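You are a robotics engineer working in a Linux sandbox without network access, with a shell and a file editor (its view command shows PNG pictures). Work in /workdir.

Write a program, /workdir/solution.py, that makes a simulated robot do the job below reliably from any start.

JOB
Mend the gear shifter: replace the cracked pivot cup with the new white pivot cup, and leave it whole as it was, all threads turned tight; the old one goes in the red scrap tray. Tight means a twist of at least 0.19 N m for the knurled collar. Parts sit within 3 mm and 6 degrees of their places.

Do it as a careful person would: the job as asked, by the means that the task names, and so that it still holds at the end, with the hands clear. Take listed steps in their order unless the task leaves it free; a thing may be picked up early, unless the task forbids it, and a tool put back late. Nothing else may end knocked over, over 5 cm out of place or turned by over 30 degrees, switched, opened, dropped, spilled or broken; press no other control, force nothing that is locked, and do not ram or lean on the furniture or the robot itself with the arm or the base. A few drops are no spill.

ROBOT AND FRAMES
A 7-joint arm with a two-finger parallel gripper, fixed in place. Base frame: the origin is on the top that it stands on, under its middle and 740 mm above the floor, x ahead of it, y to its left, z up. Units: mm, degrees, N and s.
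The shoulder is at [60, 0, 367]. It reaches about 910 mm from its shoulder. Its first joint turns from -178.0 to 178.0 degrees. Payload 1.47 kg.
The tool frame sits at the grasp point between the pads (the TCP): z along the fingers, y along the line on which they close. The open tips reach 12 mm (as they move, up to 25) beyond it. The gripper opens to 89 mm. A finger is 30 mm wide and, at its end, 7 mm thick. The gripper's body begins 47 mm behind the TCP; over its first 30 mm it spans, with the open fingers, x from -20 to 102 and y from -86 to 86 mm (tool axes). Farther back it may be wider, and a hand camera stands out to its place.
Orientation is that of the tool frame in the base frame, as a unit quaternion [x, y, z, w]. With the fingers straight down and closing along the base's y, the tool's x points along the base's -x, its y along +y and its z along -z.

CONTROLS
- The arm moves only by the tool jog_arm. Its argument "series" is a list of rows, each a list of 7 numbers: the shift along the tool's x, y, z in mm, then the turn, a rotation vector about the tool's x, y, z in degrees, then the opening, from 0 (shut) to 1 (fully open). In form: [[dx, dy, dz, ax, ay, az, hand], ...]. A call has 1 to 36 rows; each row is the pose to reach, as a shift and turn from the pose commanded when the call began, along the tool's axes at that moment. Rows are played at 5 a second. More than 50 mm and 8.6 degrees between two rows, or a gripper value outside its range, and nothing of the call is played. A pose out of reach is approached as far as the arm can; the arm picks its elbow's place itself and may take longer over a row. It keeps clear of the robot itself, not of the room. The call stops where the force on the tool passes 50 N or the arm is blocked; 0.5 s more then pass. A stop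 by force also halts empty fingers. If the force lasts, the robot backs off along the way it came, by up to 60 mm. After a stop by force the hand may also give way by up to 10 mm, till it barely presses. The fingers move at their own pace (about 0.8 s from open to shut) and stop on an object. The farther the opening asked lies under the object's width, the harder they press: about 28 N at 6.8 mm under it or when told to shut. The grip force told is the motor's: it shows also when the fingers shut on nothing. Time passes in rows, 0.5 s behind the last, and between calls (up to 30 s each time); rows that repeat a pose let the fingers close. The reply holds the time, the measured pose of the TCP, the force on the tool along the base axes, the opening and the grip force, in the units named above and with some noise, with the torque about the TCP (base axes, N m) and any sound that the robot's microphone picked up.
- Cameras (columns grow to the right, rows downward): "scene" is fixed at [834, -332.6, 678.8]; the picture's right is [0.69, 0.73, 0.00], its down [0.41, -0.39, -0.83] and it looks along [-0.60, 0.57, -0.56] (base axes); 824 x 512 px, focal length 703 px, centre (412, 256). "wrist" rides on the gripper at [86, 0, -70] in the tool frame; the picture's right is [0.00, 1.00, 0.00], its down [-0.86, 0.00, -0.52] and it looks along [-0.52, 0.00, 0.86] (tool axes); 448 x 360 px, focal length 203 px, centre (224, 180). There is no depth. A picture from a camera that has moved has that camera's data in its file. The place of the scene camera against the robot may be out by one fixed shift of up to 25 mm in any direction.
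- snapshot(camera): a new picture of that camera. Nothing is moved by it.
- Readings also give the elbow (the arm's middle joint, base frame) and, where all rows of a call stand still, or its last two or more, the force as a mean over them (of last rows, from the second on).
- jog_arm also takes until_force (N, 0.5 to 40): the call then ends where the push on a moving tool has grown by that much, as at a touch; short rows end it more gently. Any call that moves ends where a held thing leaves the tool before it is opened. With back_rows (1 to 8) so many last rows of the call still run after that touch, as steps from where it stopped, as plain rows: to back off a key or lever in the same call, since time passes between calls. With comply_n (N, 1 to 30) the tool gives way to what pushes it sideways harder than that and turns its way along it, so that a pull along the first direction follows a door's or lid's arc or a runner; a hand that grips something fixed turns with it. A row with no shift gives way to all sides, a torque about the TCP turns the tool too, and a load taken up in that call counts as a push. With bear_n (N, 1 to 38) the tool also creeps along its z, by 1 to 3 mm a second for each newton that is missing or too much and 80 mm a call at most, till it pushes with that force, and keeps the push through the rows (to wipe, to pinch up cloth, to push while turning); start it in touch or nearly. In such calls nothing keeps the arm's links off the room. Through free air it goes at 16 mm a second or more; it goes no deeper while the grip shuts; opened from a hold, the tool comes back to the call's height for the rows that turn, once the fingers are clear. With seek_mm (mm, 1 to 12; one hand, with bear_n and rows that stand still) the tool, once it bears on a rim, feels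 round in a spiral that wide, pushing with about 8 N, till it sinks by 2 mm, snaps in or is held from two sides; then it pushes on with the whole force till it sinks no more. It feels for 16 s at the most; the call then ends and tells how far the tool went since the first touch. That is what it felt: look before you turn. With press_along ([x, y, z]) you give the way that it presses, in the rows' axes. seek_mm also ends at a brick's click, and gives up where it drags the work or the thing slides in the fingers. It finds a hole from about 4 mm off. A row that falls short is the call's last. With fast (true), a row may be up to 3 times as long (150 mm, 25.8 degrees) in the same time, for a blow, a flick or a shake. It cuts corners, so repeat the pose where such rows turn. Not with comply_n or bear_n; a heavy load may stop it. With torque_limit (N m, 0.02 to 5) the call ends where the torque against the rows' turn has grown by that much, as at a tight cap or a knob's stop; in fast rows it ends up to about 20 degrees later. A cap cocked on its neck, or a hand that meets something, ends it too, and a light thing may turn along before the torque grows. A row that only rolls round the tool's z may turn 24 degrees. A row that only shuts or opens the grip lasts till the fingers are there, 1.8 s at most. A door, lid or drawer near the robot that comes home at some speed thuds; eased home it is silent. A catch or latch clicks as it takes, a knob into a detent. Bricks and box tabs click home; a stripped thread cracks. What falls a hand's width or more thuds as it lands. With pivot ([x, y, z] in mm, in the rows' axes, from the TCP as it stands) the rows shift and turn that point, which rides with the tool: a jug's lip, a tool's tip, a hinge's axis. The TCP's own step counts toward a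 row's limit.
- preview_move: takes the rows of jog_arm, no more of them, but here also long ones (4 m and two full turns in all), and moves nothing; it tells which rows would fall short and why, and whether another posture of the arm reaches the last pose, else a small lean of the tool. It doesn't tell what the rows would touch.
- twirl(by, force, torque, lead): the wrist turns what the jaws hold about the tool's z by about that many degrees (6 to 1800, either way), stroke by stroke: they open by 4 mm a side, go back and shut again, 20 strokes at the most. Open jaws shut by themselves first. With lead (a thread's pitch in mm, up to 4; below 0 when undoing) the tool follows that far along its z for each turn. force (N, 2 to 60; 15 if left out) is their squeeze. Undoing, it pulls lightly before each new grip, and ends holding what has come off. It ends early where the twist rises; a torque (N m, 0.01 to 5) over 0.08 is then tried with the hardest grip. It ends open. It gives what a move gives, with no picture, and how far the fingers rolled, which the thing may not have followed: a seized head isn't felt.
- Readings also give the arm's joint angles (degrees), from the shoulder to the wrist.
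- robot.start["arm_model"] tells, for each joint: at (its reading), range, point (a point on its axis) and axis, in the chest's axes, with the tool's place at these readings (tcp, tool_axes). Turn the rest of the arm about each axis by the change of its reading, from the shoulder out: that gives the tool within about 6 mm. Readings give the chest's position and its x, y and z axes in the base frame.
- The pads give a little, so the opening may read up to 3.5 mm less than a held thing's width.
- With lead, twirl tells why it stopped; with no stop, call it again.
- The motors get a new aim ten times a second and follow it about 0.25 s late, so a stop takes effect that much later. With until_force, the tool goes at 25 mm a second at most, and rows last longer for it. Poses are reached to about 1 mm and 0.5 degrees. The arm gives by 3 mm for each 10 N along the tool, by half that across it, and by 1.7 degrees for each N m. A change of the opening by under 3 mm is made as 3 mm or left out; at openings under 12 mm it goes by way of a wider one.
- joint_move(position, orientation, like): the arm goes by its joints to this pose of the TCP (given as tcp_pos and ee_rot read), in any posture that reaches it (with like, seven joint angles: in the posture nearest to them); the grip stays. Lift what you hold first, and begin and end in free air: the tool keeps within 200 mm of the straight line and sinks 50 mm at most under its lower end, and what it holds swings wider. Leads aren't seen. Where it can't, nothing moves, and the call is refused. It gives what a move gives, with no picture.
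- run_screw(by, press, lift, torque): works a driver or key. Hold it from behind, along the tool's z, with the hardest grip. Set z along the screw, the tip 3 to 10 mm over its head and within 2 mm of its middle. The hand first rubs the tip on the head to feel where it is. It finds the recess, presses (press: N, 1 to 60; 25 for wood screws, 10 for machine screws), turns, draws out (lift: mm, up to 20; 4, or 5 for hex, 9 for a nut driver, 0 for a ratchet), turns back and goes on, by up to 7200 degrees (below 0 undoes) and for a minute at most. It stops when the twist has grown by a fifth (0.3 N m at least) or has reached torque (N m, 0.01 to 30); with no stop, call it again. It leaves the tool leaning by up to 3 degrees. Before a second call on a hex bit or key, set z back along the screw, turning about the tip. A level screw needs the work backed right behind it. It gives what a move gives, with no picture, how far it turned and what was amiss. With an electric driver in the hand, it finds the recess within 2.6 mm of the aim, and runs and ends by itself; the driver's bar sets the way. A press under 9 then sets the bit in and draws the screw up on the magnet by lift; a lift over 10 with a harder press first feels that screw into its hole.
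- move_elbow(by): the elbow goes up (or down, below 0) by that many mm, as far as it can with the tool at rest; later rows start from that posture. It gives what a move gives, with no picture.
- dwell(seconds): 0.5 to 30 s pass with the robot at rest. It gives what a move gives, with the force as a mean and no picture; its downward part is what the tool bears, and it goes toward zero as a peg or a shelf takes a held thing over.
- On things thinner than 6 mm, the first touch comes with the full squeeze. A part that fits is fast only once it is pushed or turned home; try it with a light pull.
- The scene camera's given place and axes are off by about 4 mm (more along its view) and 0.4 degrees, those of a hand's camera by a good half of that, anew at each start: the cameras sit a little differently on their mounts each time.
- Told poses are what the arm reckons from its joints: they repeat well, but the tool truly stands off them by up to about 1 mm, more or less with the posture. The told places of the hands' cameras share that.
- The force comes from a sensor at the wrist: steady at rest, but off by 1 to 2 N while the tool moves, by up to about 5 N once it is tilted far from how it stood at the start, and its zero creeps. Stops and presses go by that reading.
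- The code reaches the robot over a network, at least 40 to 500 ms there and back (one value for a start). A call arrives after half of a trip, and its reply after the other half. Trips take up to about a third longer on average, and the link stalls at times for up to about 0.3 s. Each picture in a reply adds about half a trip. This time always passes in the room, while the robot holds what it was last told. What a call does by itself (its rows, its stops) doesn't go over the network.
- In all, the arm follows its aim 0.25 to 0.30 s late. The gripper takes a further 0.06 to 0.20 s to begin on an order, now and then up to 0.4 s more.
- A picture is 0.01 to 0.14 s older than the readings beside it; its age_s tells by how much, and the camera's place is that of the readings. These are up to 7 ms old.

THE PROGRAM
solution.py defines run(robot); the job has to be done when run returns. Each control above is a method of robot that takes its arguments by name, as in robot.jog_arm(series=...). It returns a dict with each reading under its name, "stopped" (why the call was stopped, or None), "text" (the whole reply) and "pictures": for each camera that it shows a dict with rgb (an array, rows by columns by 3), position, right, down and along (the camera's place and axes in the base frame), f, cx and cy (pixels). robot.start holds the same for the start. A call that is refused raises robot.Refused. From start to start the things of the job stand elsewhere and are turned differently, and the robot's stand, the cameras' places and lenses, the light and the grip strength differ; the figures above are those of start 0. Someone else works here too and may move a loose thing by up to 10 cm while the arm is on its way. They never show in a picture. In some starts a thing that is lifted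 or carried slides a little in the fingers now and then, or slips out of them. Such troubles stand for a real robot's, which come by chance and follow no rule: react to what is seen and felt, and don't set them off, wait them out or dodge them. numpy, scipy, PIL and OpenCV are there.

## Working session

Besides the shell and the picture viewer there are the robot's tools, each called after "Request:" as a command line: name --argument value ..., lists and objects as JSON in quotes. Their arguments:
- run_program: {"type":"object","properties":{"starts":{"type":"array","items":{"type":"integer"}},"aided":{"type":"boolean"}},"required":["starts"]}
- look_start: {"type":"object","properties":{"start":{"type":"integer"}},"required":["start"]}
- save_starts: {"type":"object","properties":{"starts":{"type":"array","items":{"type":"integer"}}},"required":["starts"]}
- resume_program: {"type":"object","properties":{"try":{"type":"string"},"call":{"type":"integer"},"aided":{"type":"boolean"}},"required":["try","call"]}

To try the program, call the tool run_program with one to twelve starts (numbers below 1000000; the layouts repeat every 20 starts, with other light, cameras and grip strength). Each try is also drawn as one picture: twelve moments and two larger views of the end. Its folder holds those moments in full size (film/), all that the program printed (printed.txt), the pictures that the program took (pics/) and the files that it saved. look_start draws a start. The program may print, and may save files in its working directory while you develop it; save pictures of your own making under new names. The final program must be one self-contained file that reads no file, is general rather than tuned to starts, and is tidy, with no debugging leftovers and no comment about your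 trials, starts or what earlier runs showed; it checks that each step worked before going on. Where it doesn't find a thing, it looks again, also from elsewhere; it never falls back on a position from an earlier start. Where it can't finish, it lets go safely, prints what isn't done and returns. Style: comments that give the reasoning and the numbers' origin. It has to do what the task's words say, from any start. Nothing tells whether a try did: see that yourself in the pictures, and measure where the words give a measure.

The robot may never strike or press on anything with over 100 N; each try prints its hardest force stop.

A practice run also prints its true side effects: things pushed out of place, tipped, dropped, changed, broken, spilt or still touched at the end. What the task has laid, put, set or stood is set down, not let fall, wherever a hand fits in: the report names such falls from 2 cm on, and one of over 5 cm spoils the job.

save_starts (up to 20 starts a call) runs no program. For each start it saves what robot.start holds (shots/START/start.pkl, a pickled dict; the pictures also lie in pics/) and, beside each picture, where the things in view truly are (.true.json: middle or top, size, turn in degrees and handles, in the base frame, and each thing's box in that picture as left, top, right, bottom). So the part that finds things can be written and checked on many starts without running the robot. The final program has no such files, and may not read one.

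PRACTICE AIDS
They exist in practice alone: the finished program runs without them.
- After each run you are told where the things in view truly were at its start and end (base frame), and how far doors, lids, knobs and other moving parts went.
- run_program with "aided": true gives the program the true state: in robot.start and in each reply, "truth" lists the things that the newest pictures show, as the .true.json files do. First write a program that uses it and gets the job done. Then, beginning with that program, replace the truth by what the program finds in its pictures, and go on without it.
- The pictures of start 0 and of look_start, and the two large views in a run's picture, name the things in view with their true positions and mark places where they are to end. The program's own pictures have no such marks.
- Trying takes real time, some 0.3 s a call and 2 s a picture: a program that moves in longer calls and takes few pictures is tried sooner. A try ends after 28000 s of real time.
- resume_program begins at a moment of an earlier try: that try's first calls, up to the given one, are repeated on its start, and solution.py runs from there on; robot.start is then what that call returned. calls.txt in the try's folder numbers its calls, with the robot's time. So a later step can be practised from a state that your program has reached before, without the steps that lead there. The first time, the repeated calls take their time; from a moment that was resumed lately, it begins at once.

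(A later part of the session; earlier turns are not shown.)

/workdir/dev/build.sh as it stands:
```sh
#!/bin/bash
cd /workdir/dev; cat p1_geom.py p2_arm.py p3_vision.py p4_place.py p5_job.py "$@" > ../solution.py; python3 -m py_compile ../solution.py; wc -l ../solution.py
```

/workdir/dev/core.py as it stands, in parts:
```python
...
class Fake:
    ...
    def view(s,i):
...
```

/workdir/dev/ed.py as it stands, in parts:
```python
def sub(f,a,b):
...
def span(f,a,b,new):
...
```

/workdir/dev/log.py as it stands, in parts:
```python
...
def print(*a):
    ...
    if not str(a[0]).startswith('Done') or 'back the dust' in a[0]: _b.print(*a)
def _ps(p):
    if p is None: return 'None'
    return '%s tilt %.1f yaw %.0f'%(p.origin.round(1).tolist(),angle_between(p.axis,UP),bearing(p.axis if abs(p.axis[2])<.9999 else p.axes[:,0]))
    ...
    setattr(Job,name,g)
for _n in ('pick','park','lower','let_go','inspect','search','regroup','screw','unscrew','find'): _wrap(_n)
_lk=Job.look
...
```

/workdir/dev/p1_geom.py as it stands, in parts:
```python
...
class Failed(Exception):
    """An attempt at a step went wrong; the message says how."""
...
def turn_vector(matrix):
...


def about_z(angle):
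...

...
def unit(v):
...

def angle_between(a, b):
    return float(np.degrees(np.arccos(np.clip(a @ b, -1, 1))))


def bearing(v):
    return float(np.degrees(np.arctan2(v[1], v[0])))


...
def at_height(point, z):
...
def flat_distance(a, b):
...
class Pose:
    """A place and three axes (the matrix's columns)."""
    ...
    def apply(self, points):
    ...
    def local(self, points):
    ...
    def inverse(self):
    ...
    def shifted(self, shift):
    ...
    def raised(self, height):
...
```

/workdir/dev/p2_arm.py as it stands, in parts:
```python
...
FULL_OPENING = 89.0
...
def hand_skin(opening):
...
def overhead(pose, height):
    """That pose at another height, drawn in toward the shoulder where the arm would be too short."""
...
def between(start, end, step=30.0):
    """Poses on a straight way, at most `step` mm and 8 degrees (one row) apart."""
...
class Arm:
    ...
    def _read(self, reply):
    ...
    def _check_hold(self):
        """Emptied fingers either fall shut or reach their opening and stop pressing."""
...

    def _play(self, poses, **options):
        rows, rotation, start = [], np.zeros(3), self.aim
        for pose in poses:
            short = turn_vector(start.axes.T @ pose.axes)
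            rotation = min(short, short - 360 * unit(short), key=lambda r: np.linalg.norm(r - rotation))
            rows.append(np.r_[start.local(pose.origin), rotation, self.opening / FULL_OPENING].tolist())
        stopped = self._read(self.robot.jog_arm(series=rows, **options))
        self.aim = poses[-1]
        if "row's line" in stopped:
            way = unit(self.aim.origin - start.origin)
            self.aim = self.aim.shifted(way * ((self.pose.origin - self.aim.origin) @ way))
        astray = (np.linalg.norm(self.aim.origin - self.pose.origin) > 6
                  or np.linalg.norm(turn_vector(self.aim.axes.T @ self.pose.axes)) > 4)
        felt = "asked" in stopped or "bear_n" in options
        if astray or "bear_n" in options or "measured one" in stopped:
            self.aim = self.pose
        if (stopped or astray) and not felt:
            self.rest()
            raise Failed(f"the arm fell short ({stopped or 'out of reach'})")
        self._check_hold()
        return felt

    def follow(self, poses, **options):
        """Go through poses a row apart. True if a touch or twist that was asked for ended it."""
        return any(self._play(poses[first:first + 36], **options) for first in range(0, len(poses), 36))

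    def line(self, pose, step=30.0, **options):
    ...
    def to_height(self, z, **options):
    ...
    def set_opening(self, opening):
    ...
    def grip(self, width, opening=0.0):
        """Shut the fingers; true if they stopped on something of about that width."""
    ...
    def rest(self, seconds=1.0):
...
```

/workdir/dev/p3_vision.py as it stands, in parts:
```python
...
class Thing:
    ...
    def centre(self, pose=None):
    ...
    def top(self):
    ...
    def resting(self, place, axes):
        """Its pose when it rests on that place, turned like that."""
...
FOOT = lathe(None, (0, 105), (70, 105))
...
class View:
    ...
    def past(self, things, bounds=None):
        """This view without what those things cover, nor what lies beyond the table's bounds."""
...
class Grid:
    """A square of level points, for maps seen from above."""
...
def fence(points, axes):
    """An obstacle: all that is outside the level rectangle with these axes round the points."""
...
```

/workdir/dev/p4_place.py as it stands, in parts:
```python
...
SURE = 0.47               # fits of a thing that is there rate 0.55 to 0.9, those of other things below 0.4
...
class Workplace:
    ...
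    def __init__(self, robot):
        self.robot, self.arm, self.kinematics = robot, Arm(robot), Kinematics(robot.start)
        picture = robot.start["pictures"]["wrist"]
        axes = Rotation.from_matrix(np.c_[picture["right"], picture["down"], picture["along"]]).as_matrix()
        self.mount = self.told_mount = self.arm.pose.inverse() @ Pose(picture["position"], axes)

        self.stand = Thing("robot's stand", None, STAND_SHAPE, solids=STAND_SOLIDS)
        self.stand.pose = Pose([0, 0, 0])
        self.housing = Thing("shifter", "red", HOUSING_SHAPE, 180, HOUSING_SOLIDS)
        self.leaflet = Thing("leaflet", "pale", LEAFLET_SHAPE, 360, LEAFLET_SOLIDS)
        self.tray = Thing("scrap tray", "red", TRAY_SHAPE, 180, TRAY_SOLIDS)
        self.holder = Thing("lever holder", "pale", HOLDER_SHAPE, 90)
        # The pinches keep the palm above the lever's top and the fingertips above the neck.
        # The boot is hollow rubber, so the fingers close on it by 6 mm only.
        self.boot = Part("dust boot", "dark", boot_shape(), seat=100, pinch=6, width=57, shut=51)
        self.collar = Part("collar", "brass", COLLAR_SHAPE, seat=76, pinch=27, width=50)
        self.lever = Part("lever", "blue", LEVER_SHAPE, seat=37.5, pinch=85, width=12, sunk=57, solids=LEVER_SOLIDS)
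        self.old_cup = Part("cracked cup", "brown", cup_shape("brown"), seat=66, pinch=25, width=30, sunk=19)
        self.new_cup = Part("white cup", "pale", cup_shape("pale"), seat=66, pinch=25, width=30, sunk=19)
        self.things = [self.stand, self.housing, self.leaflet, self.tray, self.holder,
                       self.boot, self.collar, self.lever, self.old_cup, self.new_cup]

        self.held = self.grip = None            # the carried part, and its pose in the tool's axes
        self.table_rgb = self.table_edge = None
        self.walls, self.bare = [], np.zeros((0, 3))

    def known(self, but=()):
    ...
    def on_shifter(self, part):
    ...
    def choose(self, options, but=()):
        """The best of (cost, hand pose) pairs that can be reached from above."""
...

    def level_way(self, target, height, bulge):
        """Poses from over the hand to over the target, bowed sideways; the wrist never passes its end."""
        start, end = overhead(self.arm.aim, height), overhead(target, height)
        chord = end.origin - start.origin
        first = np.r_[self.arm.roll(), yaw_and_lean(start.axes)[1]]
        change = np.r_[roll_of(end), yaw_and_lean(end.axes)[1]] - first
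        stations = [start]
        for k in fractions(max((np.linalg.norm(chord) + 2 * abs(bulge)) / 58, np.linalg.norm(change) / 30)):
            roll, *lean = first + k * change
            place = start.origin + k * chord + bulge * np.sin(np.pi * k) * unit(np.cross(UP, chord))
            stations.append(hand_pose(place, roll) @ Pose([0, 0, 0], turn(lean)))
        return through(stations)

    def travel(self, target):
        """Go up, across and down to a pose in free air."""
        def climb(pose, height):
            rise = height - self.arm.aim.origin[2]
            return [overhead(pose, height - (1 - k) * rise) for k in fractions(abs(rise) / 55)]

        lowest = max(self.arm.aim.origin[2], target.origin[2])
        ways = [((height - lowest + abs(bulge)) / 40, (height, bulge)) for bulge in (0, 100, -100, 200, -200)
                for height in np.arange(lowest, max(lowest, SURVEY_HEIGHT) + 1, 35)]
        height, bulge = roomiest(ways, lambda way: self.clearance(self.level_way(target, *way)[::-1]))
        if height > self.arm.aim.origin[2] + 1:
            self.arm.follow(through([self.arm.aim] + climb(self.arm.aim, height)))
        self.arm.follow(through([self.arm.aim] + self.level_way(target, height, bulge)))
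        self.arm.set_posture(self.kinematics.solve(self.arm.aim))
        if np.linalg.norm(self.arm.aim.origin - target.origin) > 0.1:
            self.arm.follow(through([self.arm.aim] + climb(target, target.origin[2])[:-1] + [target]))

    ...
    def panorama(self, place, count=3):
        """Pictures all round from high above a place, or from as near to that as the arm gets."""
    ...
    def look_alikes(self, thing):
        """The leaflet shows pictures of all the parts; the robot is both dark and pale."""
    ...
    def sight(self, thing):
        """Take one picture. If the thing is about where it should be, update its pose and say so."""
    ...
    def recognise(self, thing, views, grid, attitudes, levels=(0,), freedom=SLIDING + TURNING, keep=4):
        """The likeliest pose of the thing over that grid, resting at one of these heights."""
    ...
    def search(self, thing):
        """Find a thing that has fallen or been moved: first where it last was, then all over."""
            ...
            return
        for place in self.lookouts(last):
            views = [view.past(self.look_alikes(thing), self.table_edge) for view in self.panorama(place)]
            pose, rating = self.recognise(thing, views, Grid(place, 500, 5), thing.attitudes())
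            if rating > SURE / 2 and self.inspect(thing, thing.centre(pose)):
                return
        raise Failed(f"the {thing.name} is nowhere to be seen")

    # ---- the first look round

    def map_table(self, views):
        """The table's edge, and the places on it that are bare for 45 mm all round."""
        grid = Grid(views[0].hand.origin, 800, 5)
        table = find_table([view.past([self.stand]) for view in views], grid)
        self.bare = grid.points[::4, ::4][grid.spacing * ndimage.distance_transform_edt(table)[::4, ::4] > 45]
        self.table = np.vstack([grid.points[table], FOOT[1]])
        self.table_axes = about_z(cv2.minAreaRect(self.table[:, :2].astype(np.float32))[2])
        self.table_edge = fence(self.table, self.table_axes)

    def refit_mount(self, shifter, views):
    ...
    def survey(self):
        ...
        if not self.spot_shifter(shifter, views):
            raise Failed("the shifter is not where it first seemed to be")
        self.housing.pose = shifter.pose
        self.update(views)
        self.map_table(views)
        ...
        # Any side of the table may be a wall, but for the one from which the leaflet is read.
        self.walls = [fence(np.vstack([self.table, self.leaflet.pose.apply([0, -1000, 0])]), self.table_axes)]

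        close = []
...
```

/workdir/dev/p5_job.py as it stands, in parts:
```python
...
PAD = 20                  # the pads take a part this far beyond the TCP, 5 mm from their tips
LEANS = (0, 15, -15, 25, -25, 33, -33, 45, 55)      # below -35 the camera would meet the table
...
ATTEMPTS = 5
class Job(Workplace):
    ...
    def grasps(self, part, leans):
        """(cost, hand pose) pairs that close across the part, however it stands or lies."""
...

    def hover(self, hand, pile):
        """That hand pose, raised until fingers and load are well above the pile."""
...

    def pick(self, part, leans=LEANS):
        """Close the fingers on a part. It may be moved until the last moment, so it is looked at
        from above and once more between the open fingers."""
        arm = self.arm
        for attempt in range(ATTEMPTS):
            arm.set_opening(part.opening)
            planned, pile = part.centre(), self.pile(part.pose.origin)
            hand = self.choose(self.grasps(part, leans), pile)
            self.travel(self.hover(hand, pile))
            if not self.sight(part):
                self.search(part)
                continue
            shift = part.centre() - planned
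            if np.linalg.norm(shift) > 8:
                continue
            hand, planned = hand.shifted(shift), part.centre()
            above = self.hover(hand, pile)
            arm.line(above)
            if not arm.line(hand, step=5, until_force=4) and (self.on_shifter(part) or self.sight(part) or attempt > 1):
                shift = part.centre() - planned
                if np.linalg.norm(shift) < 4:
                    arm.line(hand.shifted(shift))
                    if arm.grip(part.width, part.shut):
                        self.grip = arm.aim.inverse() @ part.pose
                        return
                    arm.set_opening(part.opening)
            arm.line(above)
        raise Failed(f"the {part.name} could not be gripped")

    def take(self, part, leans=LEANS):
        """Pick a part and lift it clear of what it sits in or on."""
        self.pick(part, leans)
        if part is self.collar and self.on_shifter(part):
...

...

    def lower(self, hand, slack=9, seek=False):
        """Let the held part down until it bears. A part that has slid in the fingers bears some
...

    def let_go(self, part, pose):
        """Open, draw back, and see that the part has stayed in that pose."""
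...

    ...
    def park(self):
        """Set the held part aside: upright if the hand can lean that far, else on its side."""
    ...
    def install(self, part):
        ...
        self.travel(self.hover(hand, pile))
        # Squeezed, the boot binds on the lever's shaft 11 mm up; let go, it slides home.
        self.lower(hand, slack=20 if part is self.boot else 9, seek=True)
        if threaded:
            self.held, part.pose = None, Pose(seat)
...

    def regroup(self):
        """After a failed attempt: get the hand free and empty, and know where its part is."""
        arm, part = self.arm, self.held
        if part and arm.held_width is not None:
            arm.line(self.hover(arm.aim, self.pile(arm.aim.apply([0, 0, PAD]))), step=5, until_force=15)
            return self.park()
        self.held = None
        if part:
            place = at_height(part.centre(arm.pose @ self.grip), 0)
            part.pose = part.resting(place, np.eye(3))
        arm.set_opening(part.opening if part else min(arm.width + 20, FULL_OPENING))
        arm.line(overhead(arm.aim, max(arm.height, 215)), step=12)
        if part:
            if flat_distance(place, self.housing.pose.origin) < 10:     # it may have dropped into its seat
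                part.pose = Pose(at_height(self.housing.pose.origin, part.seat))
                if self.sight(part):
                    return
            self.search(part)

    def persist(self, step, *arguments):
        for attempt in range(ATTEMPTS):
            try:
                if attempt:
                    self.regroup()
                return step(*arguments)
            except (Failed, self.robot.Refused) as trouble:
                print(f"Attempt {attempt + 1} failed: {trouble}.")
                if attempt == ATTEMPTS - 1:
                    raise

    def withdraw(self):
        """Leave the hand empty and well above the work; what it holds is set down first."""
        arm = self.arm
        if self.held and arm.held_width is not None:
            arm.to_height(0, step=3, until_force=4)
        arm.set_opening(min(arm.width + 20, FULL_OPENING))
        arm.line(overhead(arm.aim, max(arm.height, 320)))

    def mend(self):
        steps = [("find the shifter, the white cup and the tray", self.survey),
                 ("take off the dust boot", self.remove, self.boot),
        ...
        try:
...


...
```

```bash
cd /workdir && for f in runs/01[12]_*/log.txt; do grep -H -B1 -A4 "bear_n" $f | cut -c6-200 | grep -v "  > \|snap\|FIT\|  T " | sed 's/log.txt//' | head -6; done; grep -n "^17[2-6]" runs/012_start48/calls.txt | cut -c1-600; ls runs/012_start48
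```

```text
011_start34/-#195 jog_a {'until_force': 4} t 443.6 [262.0, -134.9, 125.8] yaw 146 lean -0 -0 F [0.5, -0.3, 0.2] Tz 0.0 w 29.6 27.8 q [-33, -16, -1, 174, -1, 22, 1] stopped in row 21: the f
011_start34/:#196 jog_a {'bear_n': 8, 'seek_mm': 6} t 449.5 [262.2, -134.2, 110.8] yaw 147 lean -0 0 F [-0.64, 0.72, 6.48] Tz 0.0 w 29.6 27.5 q [-33, -11, 0, 175, -2, 16, 1] the tool went 
011_start34/-#197 jog_a  t 451.2 [262.2, -134.2, 110.8] yaw 147 lean -0 0 F [0.03, -0.53, 0.41] Tz 0.01 w 50.2 0.2 q [-33, -11, 0, 175, -2, 16, 1]
011_start34/-#198 jog_a  t 453.4 [262.8, -134.2, 171.1] yaw 147 lean -0 0 F [0.3, -0.2, 0.1] Tz 0.01 w 50.2 0.0 q [-33, -30, -1, 173, -1, 36, 1]
011_start47/-#275 jog_a {'until_force': 4} t 552.0 [470.1, 109.8, 126.5] yaw -165 lean 0 -0 F [-0.2, 0.4, -0.1] Tz -0.02 w 29.6 28.3 q [14, 14, 0, 138, 0, 28, 0] stopped in row 20: the for
011_start47/:#276 jog_a {'bear_n': 8, 'seek_mm': 6} t 561.8 [469.5, 108.6, 110.8] yaw -164 lean 1 0 F [-2.31, -0.25, 6.39] Tz -0.02 w 29.6 28.6 q [13, 16, 1, 139, 0, 25, -2] the tool went 
011_start47/-#277 jog_a  t 563.4 [469.5, 108.6, 110.7] yaw -164 lean 1 0 F [-0.28, 0.46, -0.34] Tz -0.02 w 50.0 0.1 q [13, 16, 1, 139, 0, 25, -2]
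011_start47/-#278 jog_a  t 565.3 [468.7, 108.5, 170.9] yaw -164 lean 1 0 F [-0.3, 0.7, -0.6] Tz -0.02 w 50.0 0.0 q [13, 6, 2, 138, 1, 35, -2]
012_start22/-#172 jog_a {'until_force': 4} t 313.6 [380.1, 40.2, 126.2] yaw -173 lean -0 -0 F [-0.6, 0.0, 0.3] Tz 0.02 w 29.5 27.6 q [10, -1, -3, 159, -1, 22, 1] stopped in row 20: the for
012_start22/:#173 jog_a {'bear_n': 8, 'seek_mm': 6} t 321.4 [379.3, 39.4, 111.0] yaw -172 lean 0 0 F [-1.86, -0.26, 6.83] Tz 0.02 w 29.5 27.5 q [10, 2, -3, 160, 2, 18, -3] the tool went si
012_start22/-#174 jog_a  t 322.8 [379.3, 39.4, 111.0] yaw -172 lean 1 0 F [0.02, 0.41, 0.21] Tz 0.02 w 50.0 0.0 q [10, 2, -3, 160, 2, 18, -3]
012_start22/-#175 jog_a  t 324.4 [378.8, 39.2, 171.5] yaw -172 lean 1 0 F [-0.1, 0.0, 0.1] Tz 0.02 w 50.0 0.0 q [10, -11, -3, 159, 0, 32, -1]
012_start25/-#172 jog_a {'until_force': 4} t 323.4 [469.0, 209.8, 125.7] yaw -153 lean -0 0 F [-0.3, -0.2, 0.2] Tz 0.0 w 29.5 28.0 q [26, 18, 1, 131, -1, 30, 1] stopped in row 21: the forc
012_start25/:#173 jog_a {'bear_n': 8, 'seek_mm': 6} t 332.3 [468.3, 208.5, 110.8] yaw -152 lean 0 1 F [-1.46, -1.11, 7.05] Tz 0.0 w 29.5 28.1 q [25, 20, 2, 132, 0, 27, -1] the tool went si
012_start25/-#174 jog_a  t 333.7 [468.3, 208.5, 110.7] yaw -152 lean 0 1 F [-0.17, 0.02, 0.25] Tz 0.0 w 49.9 0.1 q [25, 20, 2, 132, 0, 27, -1]
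012_start25/-#175 jog_a  t 335.6 [468.1, 208.4, 170.8] yaw -152 lean 0 1 F [-0.3, 0.0, 0.1] Tz -0.01 w 49.9 0.0 q [24, 12, 2, 131, 0, 36, -1]
012_start26/-#179 jog_a {'until_force': 4} t 345.7 [-10.9, -379.3, 126.4] yaw 79 lean -0 -0 F [0.2, 0.9, 0.0] Tz -0.01 w 29.6 28.0 q [-85, 8, -15, 146, 5, 26, -3] stopped in row 20: the fo
012_start26/:#180 jog_a {'bear_n': 8, 'seek_mm': 6} t 348.7 [-11.1, -378.9, 111.1] yaw 79 lean -0 0 F [0.7, 2.32, 3.96] Tz 0.0 w 29.6 27.9 q [-85, 11, -14, 147, 7, 22, -5] the tool went si
012_start26/-#181 jog_a  t 350.2 [-11.1, -379.0, 111.1] yaw 79 lean -0 0 F [0.1, 0.39, -0.04] Tz 0.0 w 50.0 0.0 q [-85, 11, -14, 147, 7, 22, -5]
012_start26/-#182 jog_a  t 352.0 [-11.0, -379.0, 171.5] yaw 79 lean 0 0 F [0.1, 0.2, -0.3] Tz 0.0 w 50.0 0.1 q [-84, 0, -17, 146, 0, 34, 0]
012_start29/-#172 jog_a {'until_force': 4} t 334.1 [329.8, 40.1, 126.3] yaw -171 lean -0 -0 F [0.1, 0.3, 0.0] Tz 0.0 w 29.9 28.1 q [9, -10, 0, 169, 0, 21, 0] stopped in row 20: the force o
012_start29/:#173 jog_a {'bear_n': 8, 'seek_mm': 6} t 343.8 [328.0, 40.3, 110.5] yaw -170 lean -1 2 F [-0.85, -0.29, 7.05] Tz 0.01 w 29.9 28.2 q [8, -6, 0, 171, -3, 14, 1] the tool went si
012_start29/-#174 jog_a  t 345.3 [328.1, 40.3, 110.5] yaw -170 lean -1 2 F [0.09, -0.3, 0.14] Tz 0.0 w 49.9 0.1 q [8, -6, 0, 171, -3, 14, 1]
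012_start29/-#175 jog_a  t 347.0 [328.4, 40.4, 171.3] yaw -170 lean -1 2 F [0.1, 0.0, -0.3] Tz 0.0 w 49.9 0.2 q [9, -23, 0, 170, -1, 32, 0]
012_start31/-#170 jog_a {'until_force': 4} t 345.4 [261.2, -134.5, 125.8] yaw 147 lean 0 0 F [-0.6, 0.0, -0.3] Tz -0.03 w 29.6 28.0 q [-33, -16, -1, 175, 0, 22, 0] stopped in row 21: the f
012_start31/:#171 jog_a {'bear_n': 8, 'seek_mm': 6} t 351.2 [261.2, -133.4, 110.9] yaw 147 lean -1 0 F [-1.6, 1.3, 6.15] Tz -0.02 w 29.6 27.5 q [-34, -11, 0, 175, -2, 16, 2] the tool went 
012_start31/-#172 jog_a  t 352.7 [261.2, -133.4, 110.8] yaw 147 lean -1 0 F [-0.53, -0.15, -0.04] Tz -0.02 w 50.0 0.0 q [-34, -11, 0, 175, -2, 16, 2]
012_start31/-#173 jog_a  t 354.5 [260.8, -133.5, 170.9] yaw 147 lean -1 0 F [-0.4, -0.1, 0.0] Tz -0.02 w 50.0 0.0 q [-33, -30, 0, 174, -1, 36, 1]
012_start48/-#172 jog_a {'until_force': 4} t 373.6 [-10.1, -379.5, 122.9] yaw 80 lean 0 0 F [0.3, -0.3, -0.4] Tz 0.01 w 30.0 28.1 q [-101, 9, 1, 147, 0, 24, 0] stopped in row 22: the force
012_start48/:#173 jog_a {'bear_n': 8, 'seek_mm': 6} t 392.1 [-9.9, -378.4, 109.2] yaw 84 lean -0 1 F [1.26, 0.3, 6.88] Tz 0.16 w 30.0 28.0 q [-99, 11, -1, 147, 0, 21, -4] the tool went sin
012_start48/-#174 jog_a  t 394.3 [-9.8, -378.4, 109.1] yaw 84 lean -0 1 F [0.8, -0.9, 0.09] Tz 0.0 w 49.6 0.1 q [-99, 11, -1, 147, 0, 21, -4]
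012_start48/-#175 jog_a  t 396.3 [-7.7, -375.0, 162.5] yaw 84 lean -1 1 F [0.6, -0.5, -0.1] Tz 0.0 w 49.6 0.0 q [-97, 1, -2, 148, -1, 31, -2]
012_start48/-#176 dwell {'seconds': 1.0} t 398.2 [-7.5, -375.2, 162.4] yaw 84 lean -1 1 F [0.4, -0.5, -0.09] Tz -0.01 w 49.6 0.0 q [-97, 1, -2, 147, -1, 31, -2]

172:172 392.1 s jog_arm
173:173 394.3 s jog_arm
174:174 396.3 s jog_arm
175:175 398.2 s dwell
176:176 399.9 s jog_arm
calls.txt
film
film.png
log.txt
pics
printed.txt
snaps.pkl
solution.py
```

```bash
cd /workdir/dev && cat ed.py && cat > e1.py <<'EOF'
from ed import *
f='p2_arm.py'
span(f,'    def _play(self, poses, **options):','    def follow(self','''    def _play(self, poses, make_up=True, **options):
        rows, rotation, start = [], np.zeros(3), self.aim
        for pose in poses:
            short = turn_vector(start.axes.T @ pose.axes)
            rotation = min(short, short - 360 * unit(short), key=lambda r: np.linalg.norm(r - rotation))
            rows.append(np.r_[start.local(pose.origin), rotation, self.opening / FULL_OPENING].tolist())
        stopped = self._read(self.robot.jog_arm(series=rows, **options))
        felt = "asked" in stopped or "bear_n" in options

        # The reason for a stop also says where the commanded pose now is.
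        self.aim = poses[-1]
        if "row's line" in stopped:
            way = unit(self.aim.origin - start.origin)
            self.aim = self.aim.shifted(way * ((self.pose.origin - self.aim.origin) @ way))
        miss = np.linalg.norm(self.aim.origin - self.pose.origin)
        astray = miss > 6 or np.linalg.norm(turn_vector(self.aim.axes.T @ self.pose.axes)) > 4
        if astray or "bear_n" in options or "measured one" in stopped:
            self.aim = self.pose

        if (stopped or astray) and not felt:
            if make_up and not stopped and miss < 15:
                return self._play(between(self.aim, poses[-1], 5), False, **options)
            self.rest()
            raise Failed(f"the arm fell short ({stopped or 'out of reach'})")
        self._check_hold()
        return felt

''')
EOF
python3 e1.py; sed -n 128,165p p2_arm.py
```

```text
def sub(f,a,b):
    s=open(f).read(); assert s.count(a)==1,(f,a,s.count(a)); open(f,'w').write(s.replace(a,b))
def span(f,a,b,new):
    s=open(f).read(); i=s.index(a); j=s.index(b,i) if b else len(s); open(f,'w').write(s[:i]+new+s[j:])
        self._read(robot.start)
        self.aim, self.opening = self.pose, self.width

    def _read(self, reply):
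        self.pose = Pose(reply["tcp_pos"], Rotation.from_quat(reply["ee_rot"]).as_matrix())
        self.height = self.pose.origin[2]
        self.last_joint = reply["joint angles"][6]
        self.twist = reply["wrist_torque"][2]
        self.width, self.squeeze = reply["grip_width"], reply["grip_force"]
        return reply["stopped"] or ""

    def _check_hold(self):
        """Emptied fingers either fall shut or reach their opening and stop pressing."""
        if self.held_width is not None and (self.width < 0.5 * self.held_width or self.squeeze < 1):
            self.held_width = None
            raise Failed("the part slipped out of the fingers")

    def _play(self, poses, make_up=True, **options):
        rows, rotation, start = [], np.zeros(3), self.aim
        for pose in poses:
            short = turn_vector(start.axes.T @ pose.axes)
            rotation = min(short, short - 360 * unit(short), key=lambda r: np.linalg.norm(r - rotation))
            rows.append(np.r_[start.local(pose.origin), rotation, self.opening / FULL_OPENING].tolist())
        stopped = self._read(self.robot.jog_arm(series=rows, **options))
        felt = "asked" in stopped or "bear_n" in options

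        # The reason for a stop also says where the commanded pose now is.
        self.aim = poses[-1]
        if "row's line" in stopped:
            way = unit(self.aim.origin - start.origin)
            self.aim = self.aim.shifted(way * ((self.pose.origin - self.aim.origin) @ way))
        miss = np.linalg.norm(self.aim.origin - self.pose.origin)
        astray = miss > 6 or np.linalg.norm(turn_vector(self.aim.axes.T @ self.pose.axes)) > 4
        if astray or "bear_n" in options or "measured one" in stopped:
            self.aim = self.pose

        if (stopped or astray) and not felt:
            if make_up and not stopped and miss < 15:
```

```bash
cd /workdir/dev && cat > e2.py <<'EOF'
from ed import *
f='p1_geom.py'
span(f,'def angle_between','def bearing','')
s=open(f).read().rstrip('\n')+'\n'; open(f,'w').write(s)
sub('log.py','def _ps(p):','def angle_between(a,b): return float(np.degrees(np.arccos(np.clip(a@b,-1,1))))\ndef _ps(p):')

f='p4_place.py'
sub(f,'''        self.table_rgb = self.table_edge = None
        self.walls, self.bare = [], np.zeros((0, 3))
''','''        self.table_rgb = self.table_points = self.table_axes = self.table_edge = self.bare = None
        self.walls = []
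''')
sub(f,'''        self.table = np.vstack([grid.points[table], FOOT[1]])
        self.table_axes = about_z(cv2.minAreaRect(self.table[:, :2].astype(np.float32))[2])
        self.table_edge = fence(self.table, self.table_axes)
''','''        self.table_points = np.vstack([grid.points[table], FOOT[1]])
        self.table_axes = about_z(cv2.minAreaRect(self.table_points[:, :2].astype(np.float32))[2])
        self.table_edge = fence(self.table_points, self.table_axes)
''')
sub(f,'np.vstack([self.table, self.leaflet','np.vstack([self.table_points, self.leaflet')
sub(f,'''    def level_way(self''','''    def hover(self, hand, things):
        """That hand pose, raised until fingers and load are well above those things."""
        lowest = hand.apply(self.grip.apply(self.held.points) if self.held else hand_skin(0))[:, 2].min()
        return hand.raised(max([thing.top() + 25 - lowest for thing in things] + [60]))

    def level_way(self''')
sub(f,'''        """Go up, across and down to a pose in free air."""
''','''        """Go up, across and down to a pose in free air. Loose things may not be where they were
        last seen, so any longer way leads over the tallest of them."""
''')
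sub(f,'''        lowest = max(self.arm.aim.origin[2], target.origin[2])
''','''        lowest = max(self.arm.aim.origin[2], target.origin[2])
        if flat_distance(self.arm.aim.origin, target.origin) > 30:
            above_all = self.hover(Pose([0, 0, 0], target.axes), self.known([self.stand, self.leaflet]))
            lowest = max(lowest, above_all.origin[2])
''')
sub(f,'''    # ---- the first look round
''','''    def review(self):
        """Look whether somebody has moved any of the loose things, perhaps into the hand's way."""
        views = self.panorama(self.housing.pose.origin, 6)
        for thing in self.known([self.stand, self.housing, self.leaflet]):
            if not self.on_shifter(thing):
                pose, rating = self.recognise(thing, [view.past(self.look_alikes(thing)) for view in views],
                                              Grid(thing.centre(), 140, 5), [thing.pose.axes])
                if rating > SURE and flat_distance(pose.origin, thing.pose.origin) > 20:
                    thing.pose = pose

    # ---- the first look round
''')

f='p5_job.py'
span(f,'    def hover(self','    def pick(','')
span(f,'    def pick(','    def take(','''    def pick(self, part, leans=LEANS):
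        """Close the fingers on a part. It may be moved until the last moment, so it is looked at
        from above and once more between the open fingers."""
        arm = self.arm
        for attempt in range(ATTEMPTS):
            arm.set_opening(part.opening)
            planned, pile = part.centre(), self.pile(part.pose.origin)
            hand = self.choose(self.grasps(part, leans), pile)
            self.travel(self.hover(hand, pile))
            if not self.sight(part):
                self.search(part)
                continue
            shift = part.centre() - planned
            if np.linalg.norm(shift) > 8:
                continue
            hand, planned = hand.shifted(shift), part.centre()
            above = self.hover(hand, pile)
            arm.line(above)
            if arm.line(hand, step=5, until_force=4):
                raise Failed(f"something is in the way to the {part.name}")
            if self.on_shifter(part) or self.sight(part) or attempt > 1:    # the fingers may hide it
                shift = part.centre() - planned
                if np.linalg.norm(shift) < 4:
                    arm.line(hand.shifted(shift))
                    if arm.grip(part.width, part.shut):
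                        self.grip = arm.aim.inverse() @ part.pose
                        return
                    arm.set_opening(part.opening)
            arm.line(above)
        raise Failed(f"the {part.name} could not be gripped")

''')
span(f,'    def lower(','    def let_go(','''    def lower(self, hand, slack=22, seek=False):
        """Let the held part down until it bears. One that has slid in the fingers bears a little
        early; more than `slack` early, it has caught (nothing here is under 29 mm high)."""
        arm, depth = self.arm, hand.origin[2]
        arm.line(hand.raised(arm.aim.origin[2] - depth))
        arm.to_height(depth - 6, step=2.5, until_force=4)
        if seek and arm.height > depth + slack:
            arm.follow([arm.aim] * 3, bear_n=8, seek_mm=6)
            if arm.height > depth + 3:
                arm.to_height(depth - 6, step=2, until_force=4)
        if arm.height > depth + slack:
            raise Failed(f"the {self.held.name} caught on its way down")

''')
sub(f,'''        # Squeezed, the boot binds on the lever's shaft 11 mm up; let go, it slides home.
        self.lower(hand, slack=20 if part is self.boot else 9, seek=True)
''','''        # The cup can catch on the socket's rim, only 15 mm above its seat. The squeezed boot
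        # binds on the lever's shaft 11 mm above its seat, and slides home when it is let go.
        self.lower(hand, slack=9 if part is self.new_cup else 22, seek=True)
''')
span(f,'    def regroup(','    def mend(','''    def regroup(self):
        """After a failed attempt: get the hand free and empty, and know where everything is."""
        arm, part = self.arm, self.held
        if part and arm.held_width is not None:
            arm.line(self.hover(arm.aim, self.pile(arm.aim.apply([0, 0, PAD]))), step=5, until_force=15)
            self.review()
            self.park()
            return
        self.held = None
        if part:
            part.pose = part.resting(at_height(part.centre(arm.pose @ self.grip), 0), np.eye(3))
        self.back_off(215)
        if part:
            self.find_dropped(part)
        elif self.new_cup.pose:
            self.review()

    def find_dropped(self, part):
        if flat_distance(part.pose.origin, self.housing.pose.origin) < 10:  # it may be back in its seat
            part.pose = Pose(at_height(self.housing.pose.origin, part.seat))
            if self.sight(part):
                return
        self.search(part)

    def back_off(self, height):
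        self.arm.set_opening(min(self.arm.width + 20, FULL_OPENING))
        self.arm.line(overhead(self.arm.aim, max(self.arm.height, height)), step=12)

    def persist(self, step, *arguments):
        for attempt in range(ATTEMPTS):
            try:
                if attempt:
                    self.regroup()
                return step(*arguments)
            except (Failed, self.robot.Refused) as trouble:
                print(f"Attempt {attempt + 1} failed: {trouble}.")
                if attempt == ATTEMPTS - 1:
                    raise

    def withdraw(self):
        """Leave the hand empty and well above the work; what it holds is set down first."""
        try:
            if self.held and self.arm.held_width is not None:
                self.arm.to_height(0, step=3, until_force=4)
            self.back_off(320)
        except (Failed, self.robot.Refused) as trouble:
            print(f"The hand could not be taken clear: {trouble}.")

''')
EOF
python3 e2.py; sed -i "s/'unscrew','find')/'unscrew','find','review')/" log.py; ./build.sh log.py; python3 -c "
import re
for n in range(60,200): print(n,n%20,end='; ')" | head -c 300; cat layouts.py | head -30
```

```text
1489 ../solution.py
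60 0; 61 1; 62 2; 63 3; 64 4; 65 5; 66 6; 67 7; 68 8; 69 9; 70 10; 71 11; 72 12; 73 13; 74 14; 75 15; 76 16; 77 17; 78 18; 79 19; 80 0; 81 1; 82 2; 83 3; 84 4; 85 5; 86 6; 87 7; 88 8; 89 9; 90 10; 91 11; 92 12; 93 13; 94 14; 95 15; 96 16; 97 17; 98 18; 99 19; 100 0; 101 1; 102 2; 103 3; 104 4; 105 5from u import *
import re
src=open('/workdir/dev/aided.py').read(); TAB=eval(re.search(r'TAB=(\{.*\})\n',src)[1])
def layout(s):
    T={}
    for f in sorted(glob.glob('/workdir/runs/*/truth0.json')):
        if int(re.search(r'start(\d+)',f)[1])%20==s: T.update(json.load(open(f)))
    T.update(truth(s))
    if 'leaflet' not in T and 'white pivot cup' in T and tuple(T['white pivot cup']['centre'][:2]) in TAB: T['leaflet']=TAB[tuple(T['white pivot cup']['centre'][:2])]
    return T
if __name__=='__main__':
  for s in range(20):
    T=layout(s); z=start(s); t=T.get('shift lever') or T.get('rubber dust boot')
    if not t: print(s,list(T),z['tcp_pos']); continue
    S=np.array(t['centre']); A=Rz(t['yaw']); f=lambda p:((np.array(p)-S)@A)[:2].round()
    o=[s,'S',S[:2],t['yaw'],'tcp',f(z['tcp_pos']),'base',f([0,0,0])]
    if 'white pivot cup' in T: o+=['cup',f(T['white pivot cup']['centre'])]
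    if 'leaflet' in T:
        L=T['leaflet']; o+=['leaf',f(L['centre']),L['yaw']-t['yaw']]
        if 'white pivot cup' in T: o+=['cup in leaf',((np.array(T['white pivot cup']['centre'])-L['centre'])@Rz(L['yaw']))[:2].round()]
    print(*o)
```

Request:
run_program --starts '[60,70,73,76,79,61,62,63,64,65,66,67]'

```text
start 60: the program ran to its end; ended at 524 s after 272 calls; force stops 0; side effects: none; picture: runs/013_start60/film.png
truly, at the start (base frame, mm): white pivot cup middle [530.0, 184.0, 15.0], turned -166.0 degrees; shift lever middle [380.0, 90.0, 102.0], turned 0.0 degrees; rubber dust boot middle [380.0, 90.0, 121.0], turned 0.0 degrees; knurled collar middle [380.0, 90.0, 94.0], turned 0.0 degrees; scrap top [60.0, 360.0, 4.0], turned 0.0 degrees; lever holder middle [650.0, 110.0, 20.0], turned 0.0 degrees
truly, at the end (base frame, mm): shift lever middle [380.0, 90.0, 102.0], turned 0.0 degrees; rubber dust boot middle [380.0, 90.0, 121.0], turned 0.0 degrees; knurled collar middle [380.0, 90.0, 94.0], turned -133.0 degrees; cracked pivot cup middle [59.0, 363.0, 19.0], turned 75.0 degrees; scrap top [60.0, 360.0, 4.0], turned 0.0 degrees; leaflet middle [381.0, 419.0, 133.0], turned -1.0 degrees; lever holder middle [650.0, 110.0, 20.0], turned 0.0 degrees
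Done: put back the dust boot.
cpu 17 snaps 35

start 70: the program ran to its end; ended at 476 s after 270 calls; force stops 0; side effects: none; picture: runs/013_start70/film.png
truly, at the start (base frame, mm): white pivot cup middle [426.0, -86.0, 15.0], turned -161.0 degrees; shift lever middle [262.0, -134.0, 102.0], turned -45.0 degrees; rubber dust boot middle [262.0, -134.0, 121.0], turned -45.0 degrees; knurled collar middle [262.0, -134.0, 94.0], turned -45.0 degrees; scrap top [226.0, 283.0, 4.0], turned -45.0 degrees; lever holder middle [467.0, -311.0, 20.0], turned -45.0 degrees
truly, at the end (base frame, mm): white pivot cup middle [426.0, -86.0, 15.0], turned -161.0 degrees; shift lever middle [262.0, -134.0, 102.0], turned -45.0 degrees; rubber dust boot middle [652.0, -662.0, 20.0], turned 11.0 degrees; knurled collar middle [262.0, -134.0, 94.0], turned -45.0 degrees; scrap top [226.0, 283.0, 4.0], turned -45.0 degrees; leaflet middle [527.0, 68.0, 133.0], turned -50.0 degrees
Attempt 1 failed: the part slipped out of the fingers.
Attempt 2 failed: the dust boot is nowhere to be seen.
Attempt 3 failed: the dust boot is nowhere to be seen.
Attempt 4 failed: the dust boot is nowhere to be seen.
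Attempt 5 failed: the dust boot is nowhere to be seen.
Not done: take off the dust boot; unscrew the collar; lift out the lever with its seat ring; put the cracked cup in the scrap tray; put in the white cup; put back the lever with its seat ring; screw the collar on tight; put back the dust boot.
cpu 39 snaps 92

start 73: the program ran to its end; ended at 496 s after 273 calls; force stops 0; side effects: none; picture: runs/013_start73/film.png
truly, at the start (base frame, mm): white pivot cup middle [543.0, 165.0, 15.0], turned 179.0 degrees; shift lever middle [380.0, 40.0, 102.0], turned 0.0 degrees; rubber dust boot middle [380.0, 40.0, 121.0], turned 0.0 degrees; knurled collar middle [380.0, 40.0, 94.0], turned 0.0 degrees; scrap top [60.0, 310.0, 4.0], turned 0.0 degrees; leaflet middle [505.0, 341.0, 133.0], turned -6.0 degrees; lever holder middle [650.0, 60.0, 20.0], turned 0.0 degrees
truly, at the end (base frame, mm): shift lever middle [380.0, 40.0, 102.0], turned -1.0 degrees; rubber dust boot middle [380.0, 40.0, 121.0], turned 0.0 degrees; knurled collar middle [380.0, 40.0, 94.0], turned -130.0 degrees; cracked pivot cup middle [59.0, 311.0, 19.0], turned 81.0 degrees; scrap top [60.0, 310.0, 4.0], turned 0.0 degrees; leaflet middle [505.0, 341.0, 133.0], turned -6.0 degrees; lever holder middle [650.0, 60.0, 20.0], turned 0.0 degrees
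Done: put back the dust boot.
cpu 17 snaps 35

start 76: the program ran to its end; ended at 490 s after 272 calls; force stops 0; side effects: none; picture: runs/013_start76/film.png
truly, at the start (base frame, mm): white pivot cup middle [95.0, -614.0, 15.0], turned 98.0 degrees; shift lever middle [-10.0, -380.0, 102.0], turned -90.0 degrees; rubber dust boot middle [-10.0, -380.0, 121.0], turned -90.0 degrees; knurled collar middle [-10.0, -380.0, 94.0], turned -90.0 degrees; scrap top [260.0, -60.0, 4.0], turned -90.0 degrees; leaflet middle [310.0, -400.0, 133.0], turned -99.0 degrees; lever holder middle [10.0, -650.0, 20.0], turned -90.0 degrees
truly, at the end (base frame, mm): shift lever middle [-10.0, -380.0, 102.0], turned -90.0 degrees; rubber dust boot middle [-10.0, -380.0, 121.0], turned -93.0 degrees; knurled collar middle [-10.0, -380.0, 94.0], turned 137.0 degrees; cracked pivot cup middle [262.0, -59.0, 19.0], turned -7.0 degrees; scrap top [260.0, -60.0, 4.0], turned -90.0 degrees; leaflet middle [310.0, -400.0, 133.0], turned -99.0 degrees; lever holder middle [10.0, -650.0, 20.0], turned -90.0 degrees
Done: put back the dust boot.
cpu 17 snaps 35

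start 79: the program ran to its end; ended at 587 s after 274 calls; force stops 0; side effects: none; picture: runs/013_start79/film.png
truly, at the start (base frame, mm): white pivot cup middle [606.0, 244.0, 15.0], turned -68.0 degrees; shift lever middle [380.0, 90.0, 102.0], turned 0.0 degrees; rubber dust boot middle [380.0, 90.0, 121.0], turned 0.0 degrees; knurled collar middle [380.0, 90.0, 94.0], turned 0.0 degrees; scrap top [60.0, 360.0, 4.0], turned 0.0 degrees; leaflet middle [464.0, 439.0, 133.0], turned 0.0 degrees; red scrap tray middle [60.0, 360.0, 15.0], turned 0.0 degrees
truly, at the end (base frame, mm): shift lever middle [380.0, 90.0, 102.0], turned 3.0 degrees; rubber dust boot middle [380.0, 90.0, 121.0], turned -1.0 degrees; knurled collar middle [380.0, 90.0, 94.0], turned -136.0 degrees; cracked pivot cup middle [59.0, 362.0, 19.0], turned 73.0 degrees; scrap top [60.0, 360.0, 4.0], turned 0.0 degrees; lever holder middle [650.0, 110.0, 20.0], turned 0.0 degrees; leaflet middle [464.0, 439.0, 133.0], turned 0.0 degrees
Done: put back the dust boot.
cpu 16 snaps 35

start 61: the program ran to its end; ended at 498 s after 272 calls; force stops 0; side effects: none; picture: runs/013_start61/film.png
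truly, at the start (base frame, mm): white pivot cup middle [471.0, 189.0, 15.0], turned 19.0 degrees; shift lever middle [330.0, 90.0, 102.0], turned 0.0 degrees; rubber dust boot middle [330.0, 90.0, 121.0], turned 0.0 degrees; knurled collar middle [330.0, 90.0, 94.0], turned 0.0 degrees; scrap top [10.0, 360.0, 4.0], turned 0.0 degrees; leaflet middle [458.0, 348.0, 133.0], turned 5.0 degrees
truly, at the end (base frame, mm): shift lever middle [330.0, 90.0, 102.0], turned 1.0 degrees; rubber dust boot middle [330.0, 90.0, 121.0], turned 1.0 degrees; knurled collar middle [330.0, 90.0, 94.0], turned -132.0 degrees; cracked pivot cup middle [9.0, 362.0, 19.0], turned 79.0 degrees; scrap top [10.0, 360.0, 4.0], turned 0.0 degrees; leaflet middle [458.0, 348.0, 133.0], turned 5.0 degrees; lever holder middle [600.0, 110.0, 20.0], turned 0.0 degrees
Done: put back the dust boot.
cpu 17 snaps 35

start 62: the program ran to its end; ended at 1215 s after 604 calls; force stops 0; side effects: none; picture: runs/013_start62/film.png
truly, at the start (base frame, mm): white pivot cup middle [541.0, 140.0, 15.0], turned 7.0 degrees; shift lever middle [380.0, 40.0, 102.0], turned 0.0 degrees; rubber dust boot middle [380.0, 40.0, 121.0], turned 0.0 degrees; knurled collar middle [380.0, 40.0, 94.0], turned 0.0 degrees; scrap top [60.0, 310.0, 4.0], turned 0.0 degrees
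truly, at the end (base frame, mm): shift lever middle [380.0, 40.0, 102.0], turned -5.0 degrees; rubber dust boot middle [366.0, 209.0, 20.0], turned -132.0 degrees; knurled collar middle [380.0, 40.0, 94.0], turned -135.0 degrees; cracked pivot cup middle [59.0, 312.0, 19.0], turned 82.0 degrees; scrap top [60.0, 310.0, 4.0], turned 0.0 degrees; leaflet middle [420.0, 420.0, 133.0], turned -2.0 degrees; lever holder middle [650.0, 60.0, 20.0], turned 0.0 degrees
Attempt 1 failed: the part slipped out of the fingers.
Attempt 2 failed: the dust boot caught on its way down.
Attempt 3 failed: the dust boot could not be gripped.
Attempt 4 failed: the dust boot could not be gripped.
Attempt 5 failed: the dust boot could not be gripped.
Not done: put back the dust boot.
cpu 72 snaps 125

start 63: the program ran to its end; ended at 558 s after 274 calls; force stops 0; side effects: none; picture: runs/013_start63/film.png
truly, at the start (base frame, mm): white pivot cup middle [670.0, -259.0, 15.0], turned 41.0 degrees; shift lever middle [262.0, -134.0, 102.0], turned -45.0 degrees; rubber dust boot middle [262.0, -134.0, 121.0], turned -45.0 degrees; knurled collar middle [262.0, -134.0, 94.0], turned -45.0 degrees; scrap top [226.0, 283.0, 4.0], turned -45.0 degrees; leaflet middle [510.0, 3.0, 133.0], turned -49.0 degrees
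truly, at the end (base frame, mm): shift lever middle [262.0, -135.0, 102.0], turned -45.0 degrees; rubber dust boot middle [262.0, -135.0, 121.0], turned -44.0 degrees; knurled collar middle [262.0, -134.0, 94.0], turned -177.0 degrees; cracked pivot cup middle [228.0, 283.0, 19.0], turned -11.0 degrees; scrap top [226.0, 283.0, 4.0], turned -45.0 degrees; leaflet middle [510.0, 3.0, 133.0], turned -49.0 degrees; lever holder middle [467.0, -311.0, 20.0], turned -45.0 degrees
Done: put back the dust boot.
cpu 29 snaps 35

start 64: the program ran to its end; ended at 601 s after 272 calls; force stops 0; side effects: none; picture: runs/013_start64/film.png
truly, at the start (base frame, mm): white pivot cup middle [205.0, -513.0, 15.0], turned 29.0 degrees; shift lever middle [-10.0, -380.0, 102.0], turned -90.0 degrees; rubber dust boot middle [-10.0, -380.0, 121.0], turned -90.0 degrees; knurled collar middle [-10.0, -380.0, 94.0], turned -90.0 degrees; scrap top [260.0, -60.0, 4.0], turned -90.0 degrees
truly, at the end (base frame, mm): shift lever middle [-10.0, -380.0, 102.0], turned -89.0 degrees; rubber dust boot middle [-10.0, -380.0, 121.0], turned -93.0 degrees; knurled collar middle [-10.0, -380.0, 94.0], turned 134.0 degrees; cracked pivot cup middle [261.0, -59.0, 19.0], turned -8.0 degrees; scrap top [260.0, -60.0, 4.0], turned -90.0 degrees; lever holder middle [10.0, -650.0, 20.0], turned -90.0 degrees; leaflet middle [366.0, -404.0, 133.0], turned -93.0 degrees
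Done: put back the dust boot.
cpu 18 snaps 35

start 65: the program ran to its end; ended at 579 s after 275 calls; force stops 0; side effects: none; picture: runs/013_start65/film.png
truly, at the start (base frame, mm): white pivot cup middle [330.0, 108.0, 15.0], turned 102.0 degrees; shift lever middle [470.0, 210.0, 102.0], turned 180.0 degrees; rubber dust boot middle [470.0, 210.0, 121.0], turned 180.0 degrees; knurled collar middle [470.0, 210.0, 94.0], turned 180.0 degrees; scrap top [790.0, -60.0, 4.0], turned 180.0 degrees; leaflet middle [457.0, -132.0, 133.0], turned -168.0 degrees; lever holder middle [200.0, 190.0, 20.0], turned 180.0 degrees
truly, at the end (base frame, mm): shift lever middle [470.0, 210.0, 102.0], turned 180.0 degrees; rubber dust boot middle [470.0, 210.0, 121.0], turned 180.0 degrees; knurled collar middle [470.0, 210.0, 94.0], turned 49.0 degrees; cracked pivot cup middle [769.0, -60.0, 19.0], turned 148.0 degrees; lever holder middle [200.0, 190.0, 20.0], turned 180.0 degrees; leaflet middle [457.0, -132.0, 133.0], turned -168.0 degrees
Done: put back the dust boot.
cpu 27 snaps 35

start 66: the program ran to its end; ended at 640 s after 350 calls; force stops 0; side effects: none; picture: runs/013_start66/film.png
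truly, at the start (base frame, mm): white pivot cup middle [137.0, -495.0, 15.0], turned 123.0 degrees; shift lever middle [-10.0, -380.0, 102.0], turned -90.0 degrees; rubber dust boot middle [-10.0, -380.0, 121.0], turned -90.0 degrees; knurled collar middle [-10.0, -380.0, 94.0], turned -90.0 degrees; scrap top [260.0, -60.0, 4.0], turned -90.0 degrees; leaflet middle [312.0, -489.0, 133.0], turned -89.0 degrees; lever holder middle [10.0, -650.0, 20.0], turned -90.0 degrees
truly, at the end (base frame, mm): shift lever middle [-10.0, -380.0, 102.0], turned -89.0 degrees; rubber dust boot middle [-10.0, -380.0, 121.0], turned -93.0 degrees; knurled collar middle [-10.0, -380.0, 94.0], turned 27.0 degrees; cracked pivot cup middle [262.0, -59.0, 19.0], turned -7.0 degrees; scrap top [260.0, -60.0, 4.0], turned -90.0 degrees; lever holder middle [10.0, -650.0, 20.0], turned -90.0 degrees; leaflet middle [312.0, -489.0, 133.0], turned -89.0 degrees
Attempt 1 failed: the part slipped out of the fingers.
Attempt 1 failed: the part slipped out of the fingers.
Done: put back the dust boot.
cpu 26 snaps 48

start 67: the program ran to its end; ended at 728 s after 391 calls; force stops 0; side effects: none; picture: runs/013_start67/film.png
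truly, at the start (base frame, mm): white pivot cup middle [227.0, -255.0, 15.0], turned 160.0 degrees; shift lever middle [470.0, 110.0, 102.0], turned 180.0 degrees; rubber dust boot middle [470.0, 110.0, 121.0], turned 180.0 degrees; knurled collar middle [470.0, 110.0, 94.0], turned 180.0 degrees; scrap top [790.0, -160.0, 4.0], turned 180.0 degrees; lever holder middle [200.0, 90.0, 20.0], turned 180.0 degrees
truly, at the end (base frame, mm): shift lever middle [471.0, 110.0, 102.0], turned -180.0 degrees; rubber dust boot middle [470.0, 110.0, 121.0], turned -180.0 degrees; cracked pivot cup middle [767.0, -141.0, 19.0], turned 78.0 degrees; scrap top [790.0, -160.0, 4.0], turned 180.0 degrees; lever holder middle [200.0, 90.0, 20.0], turned 180.0 degrees; leaflet middle [486.0, -268.0, 133.0], turned -178.0 degrees
Attempt 1 failed: the arm fell short (stopped in row 2: the held thing left the tool; the commanded pose is now the measured one).
Attempt 2 failed: the arm fell short (stopped in row 2: the held thing left the tool; the commanded pose is now the measured one).
Attempt 3 failed: the arm fell short (stopped in row 2: the held thing left the tool; the commanded pose is now the measured one).
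Done: put back the dust boot.
cpu 49 snaps 65
```

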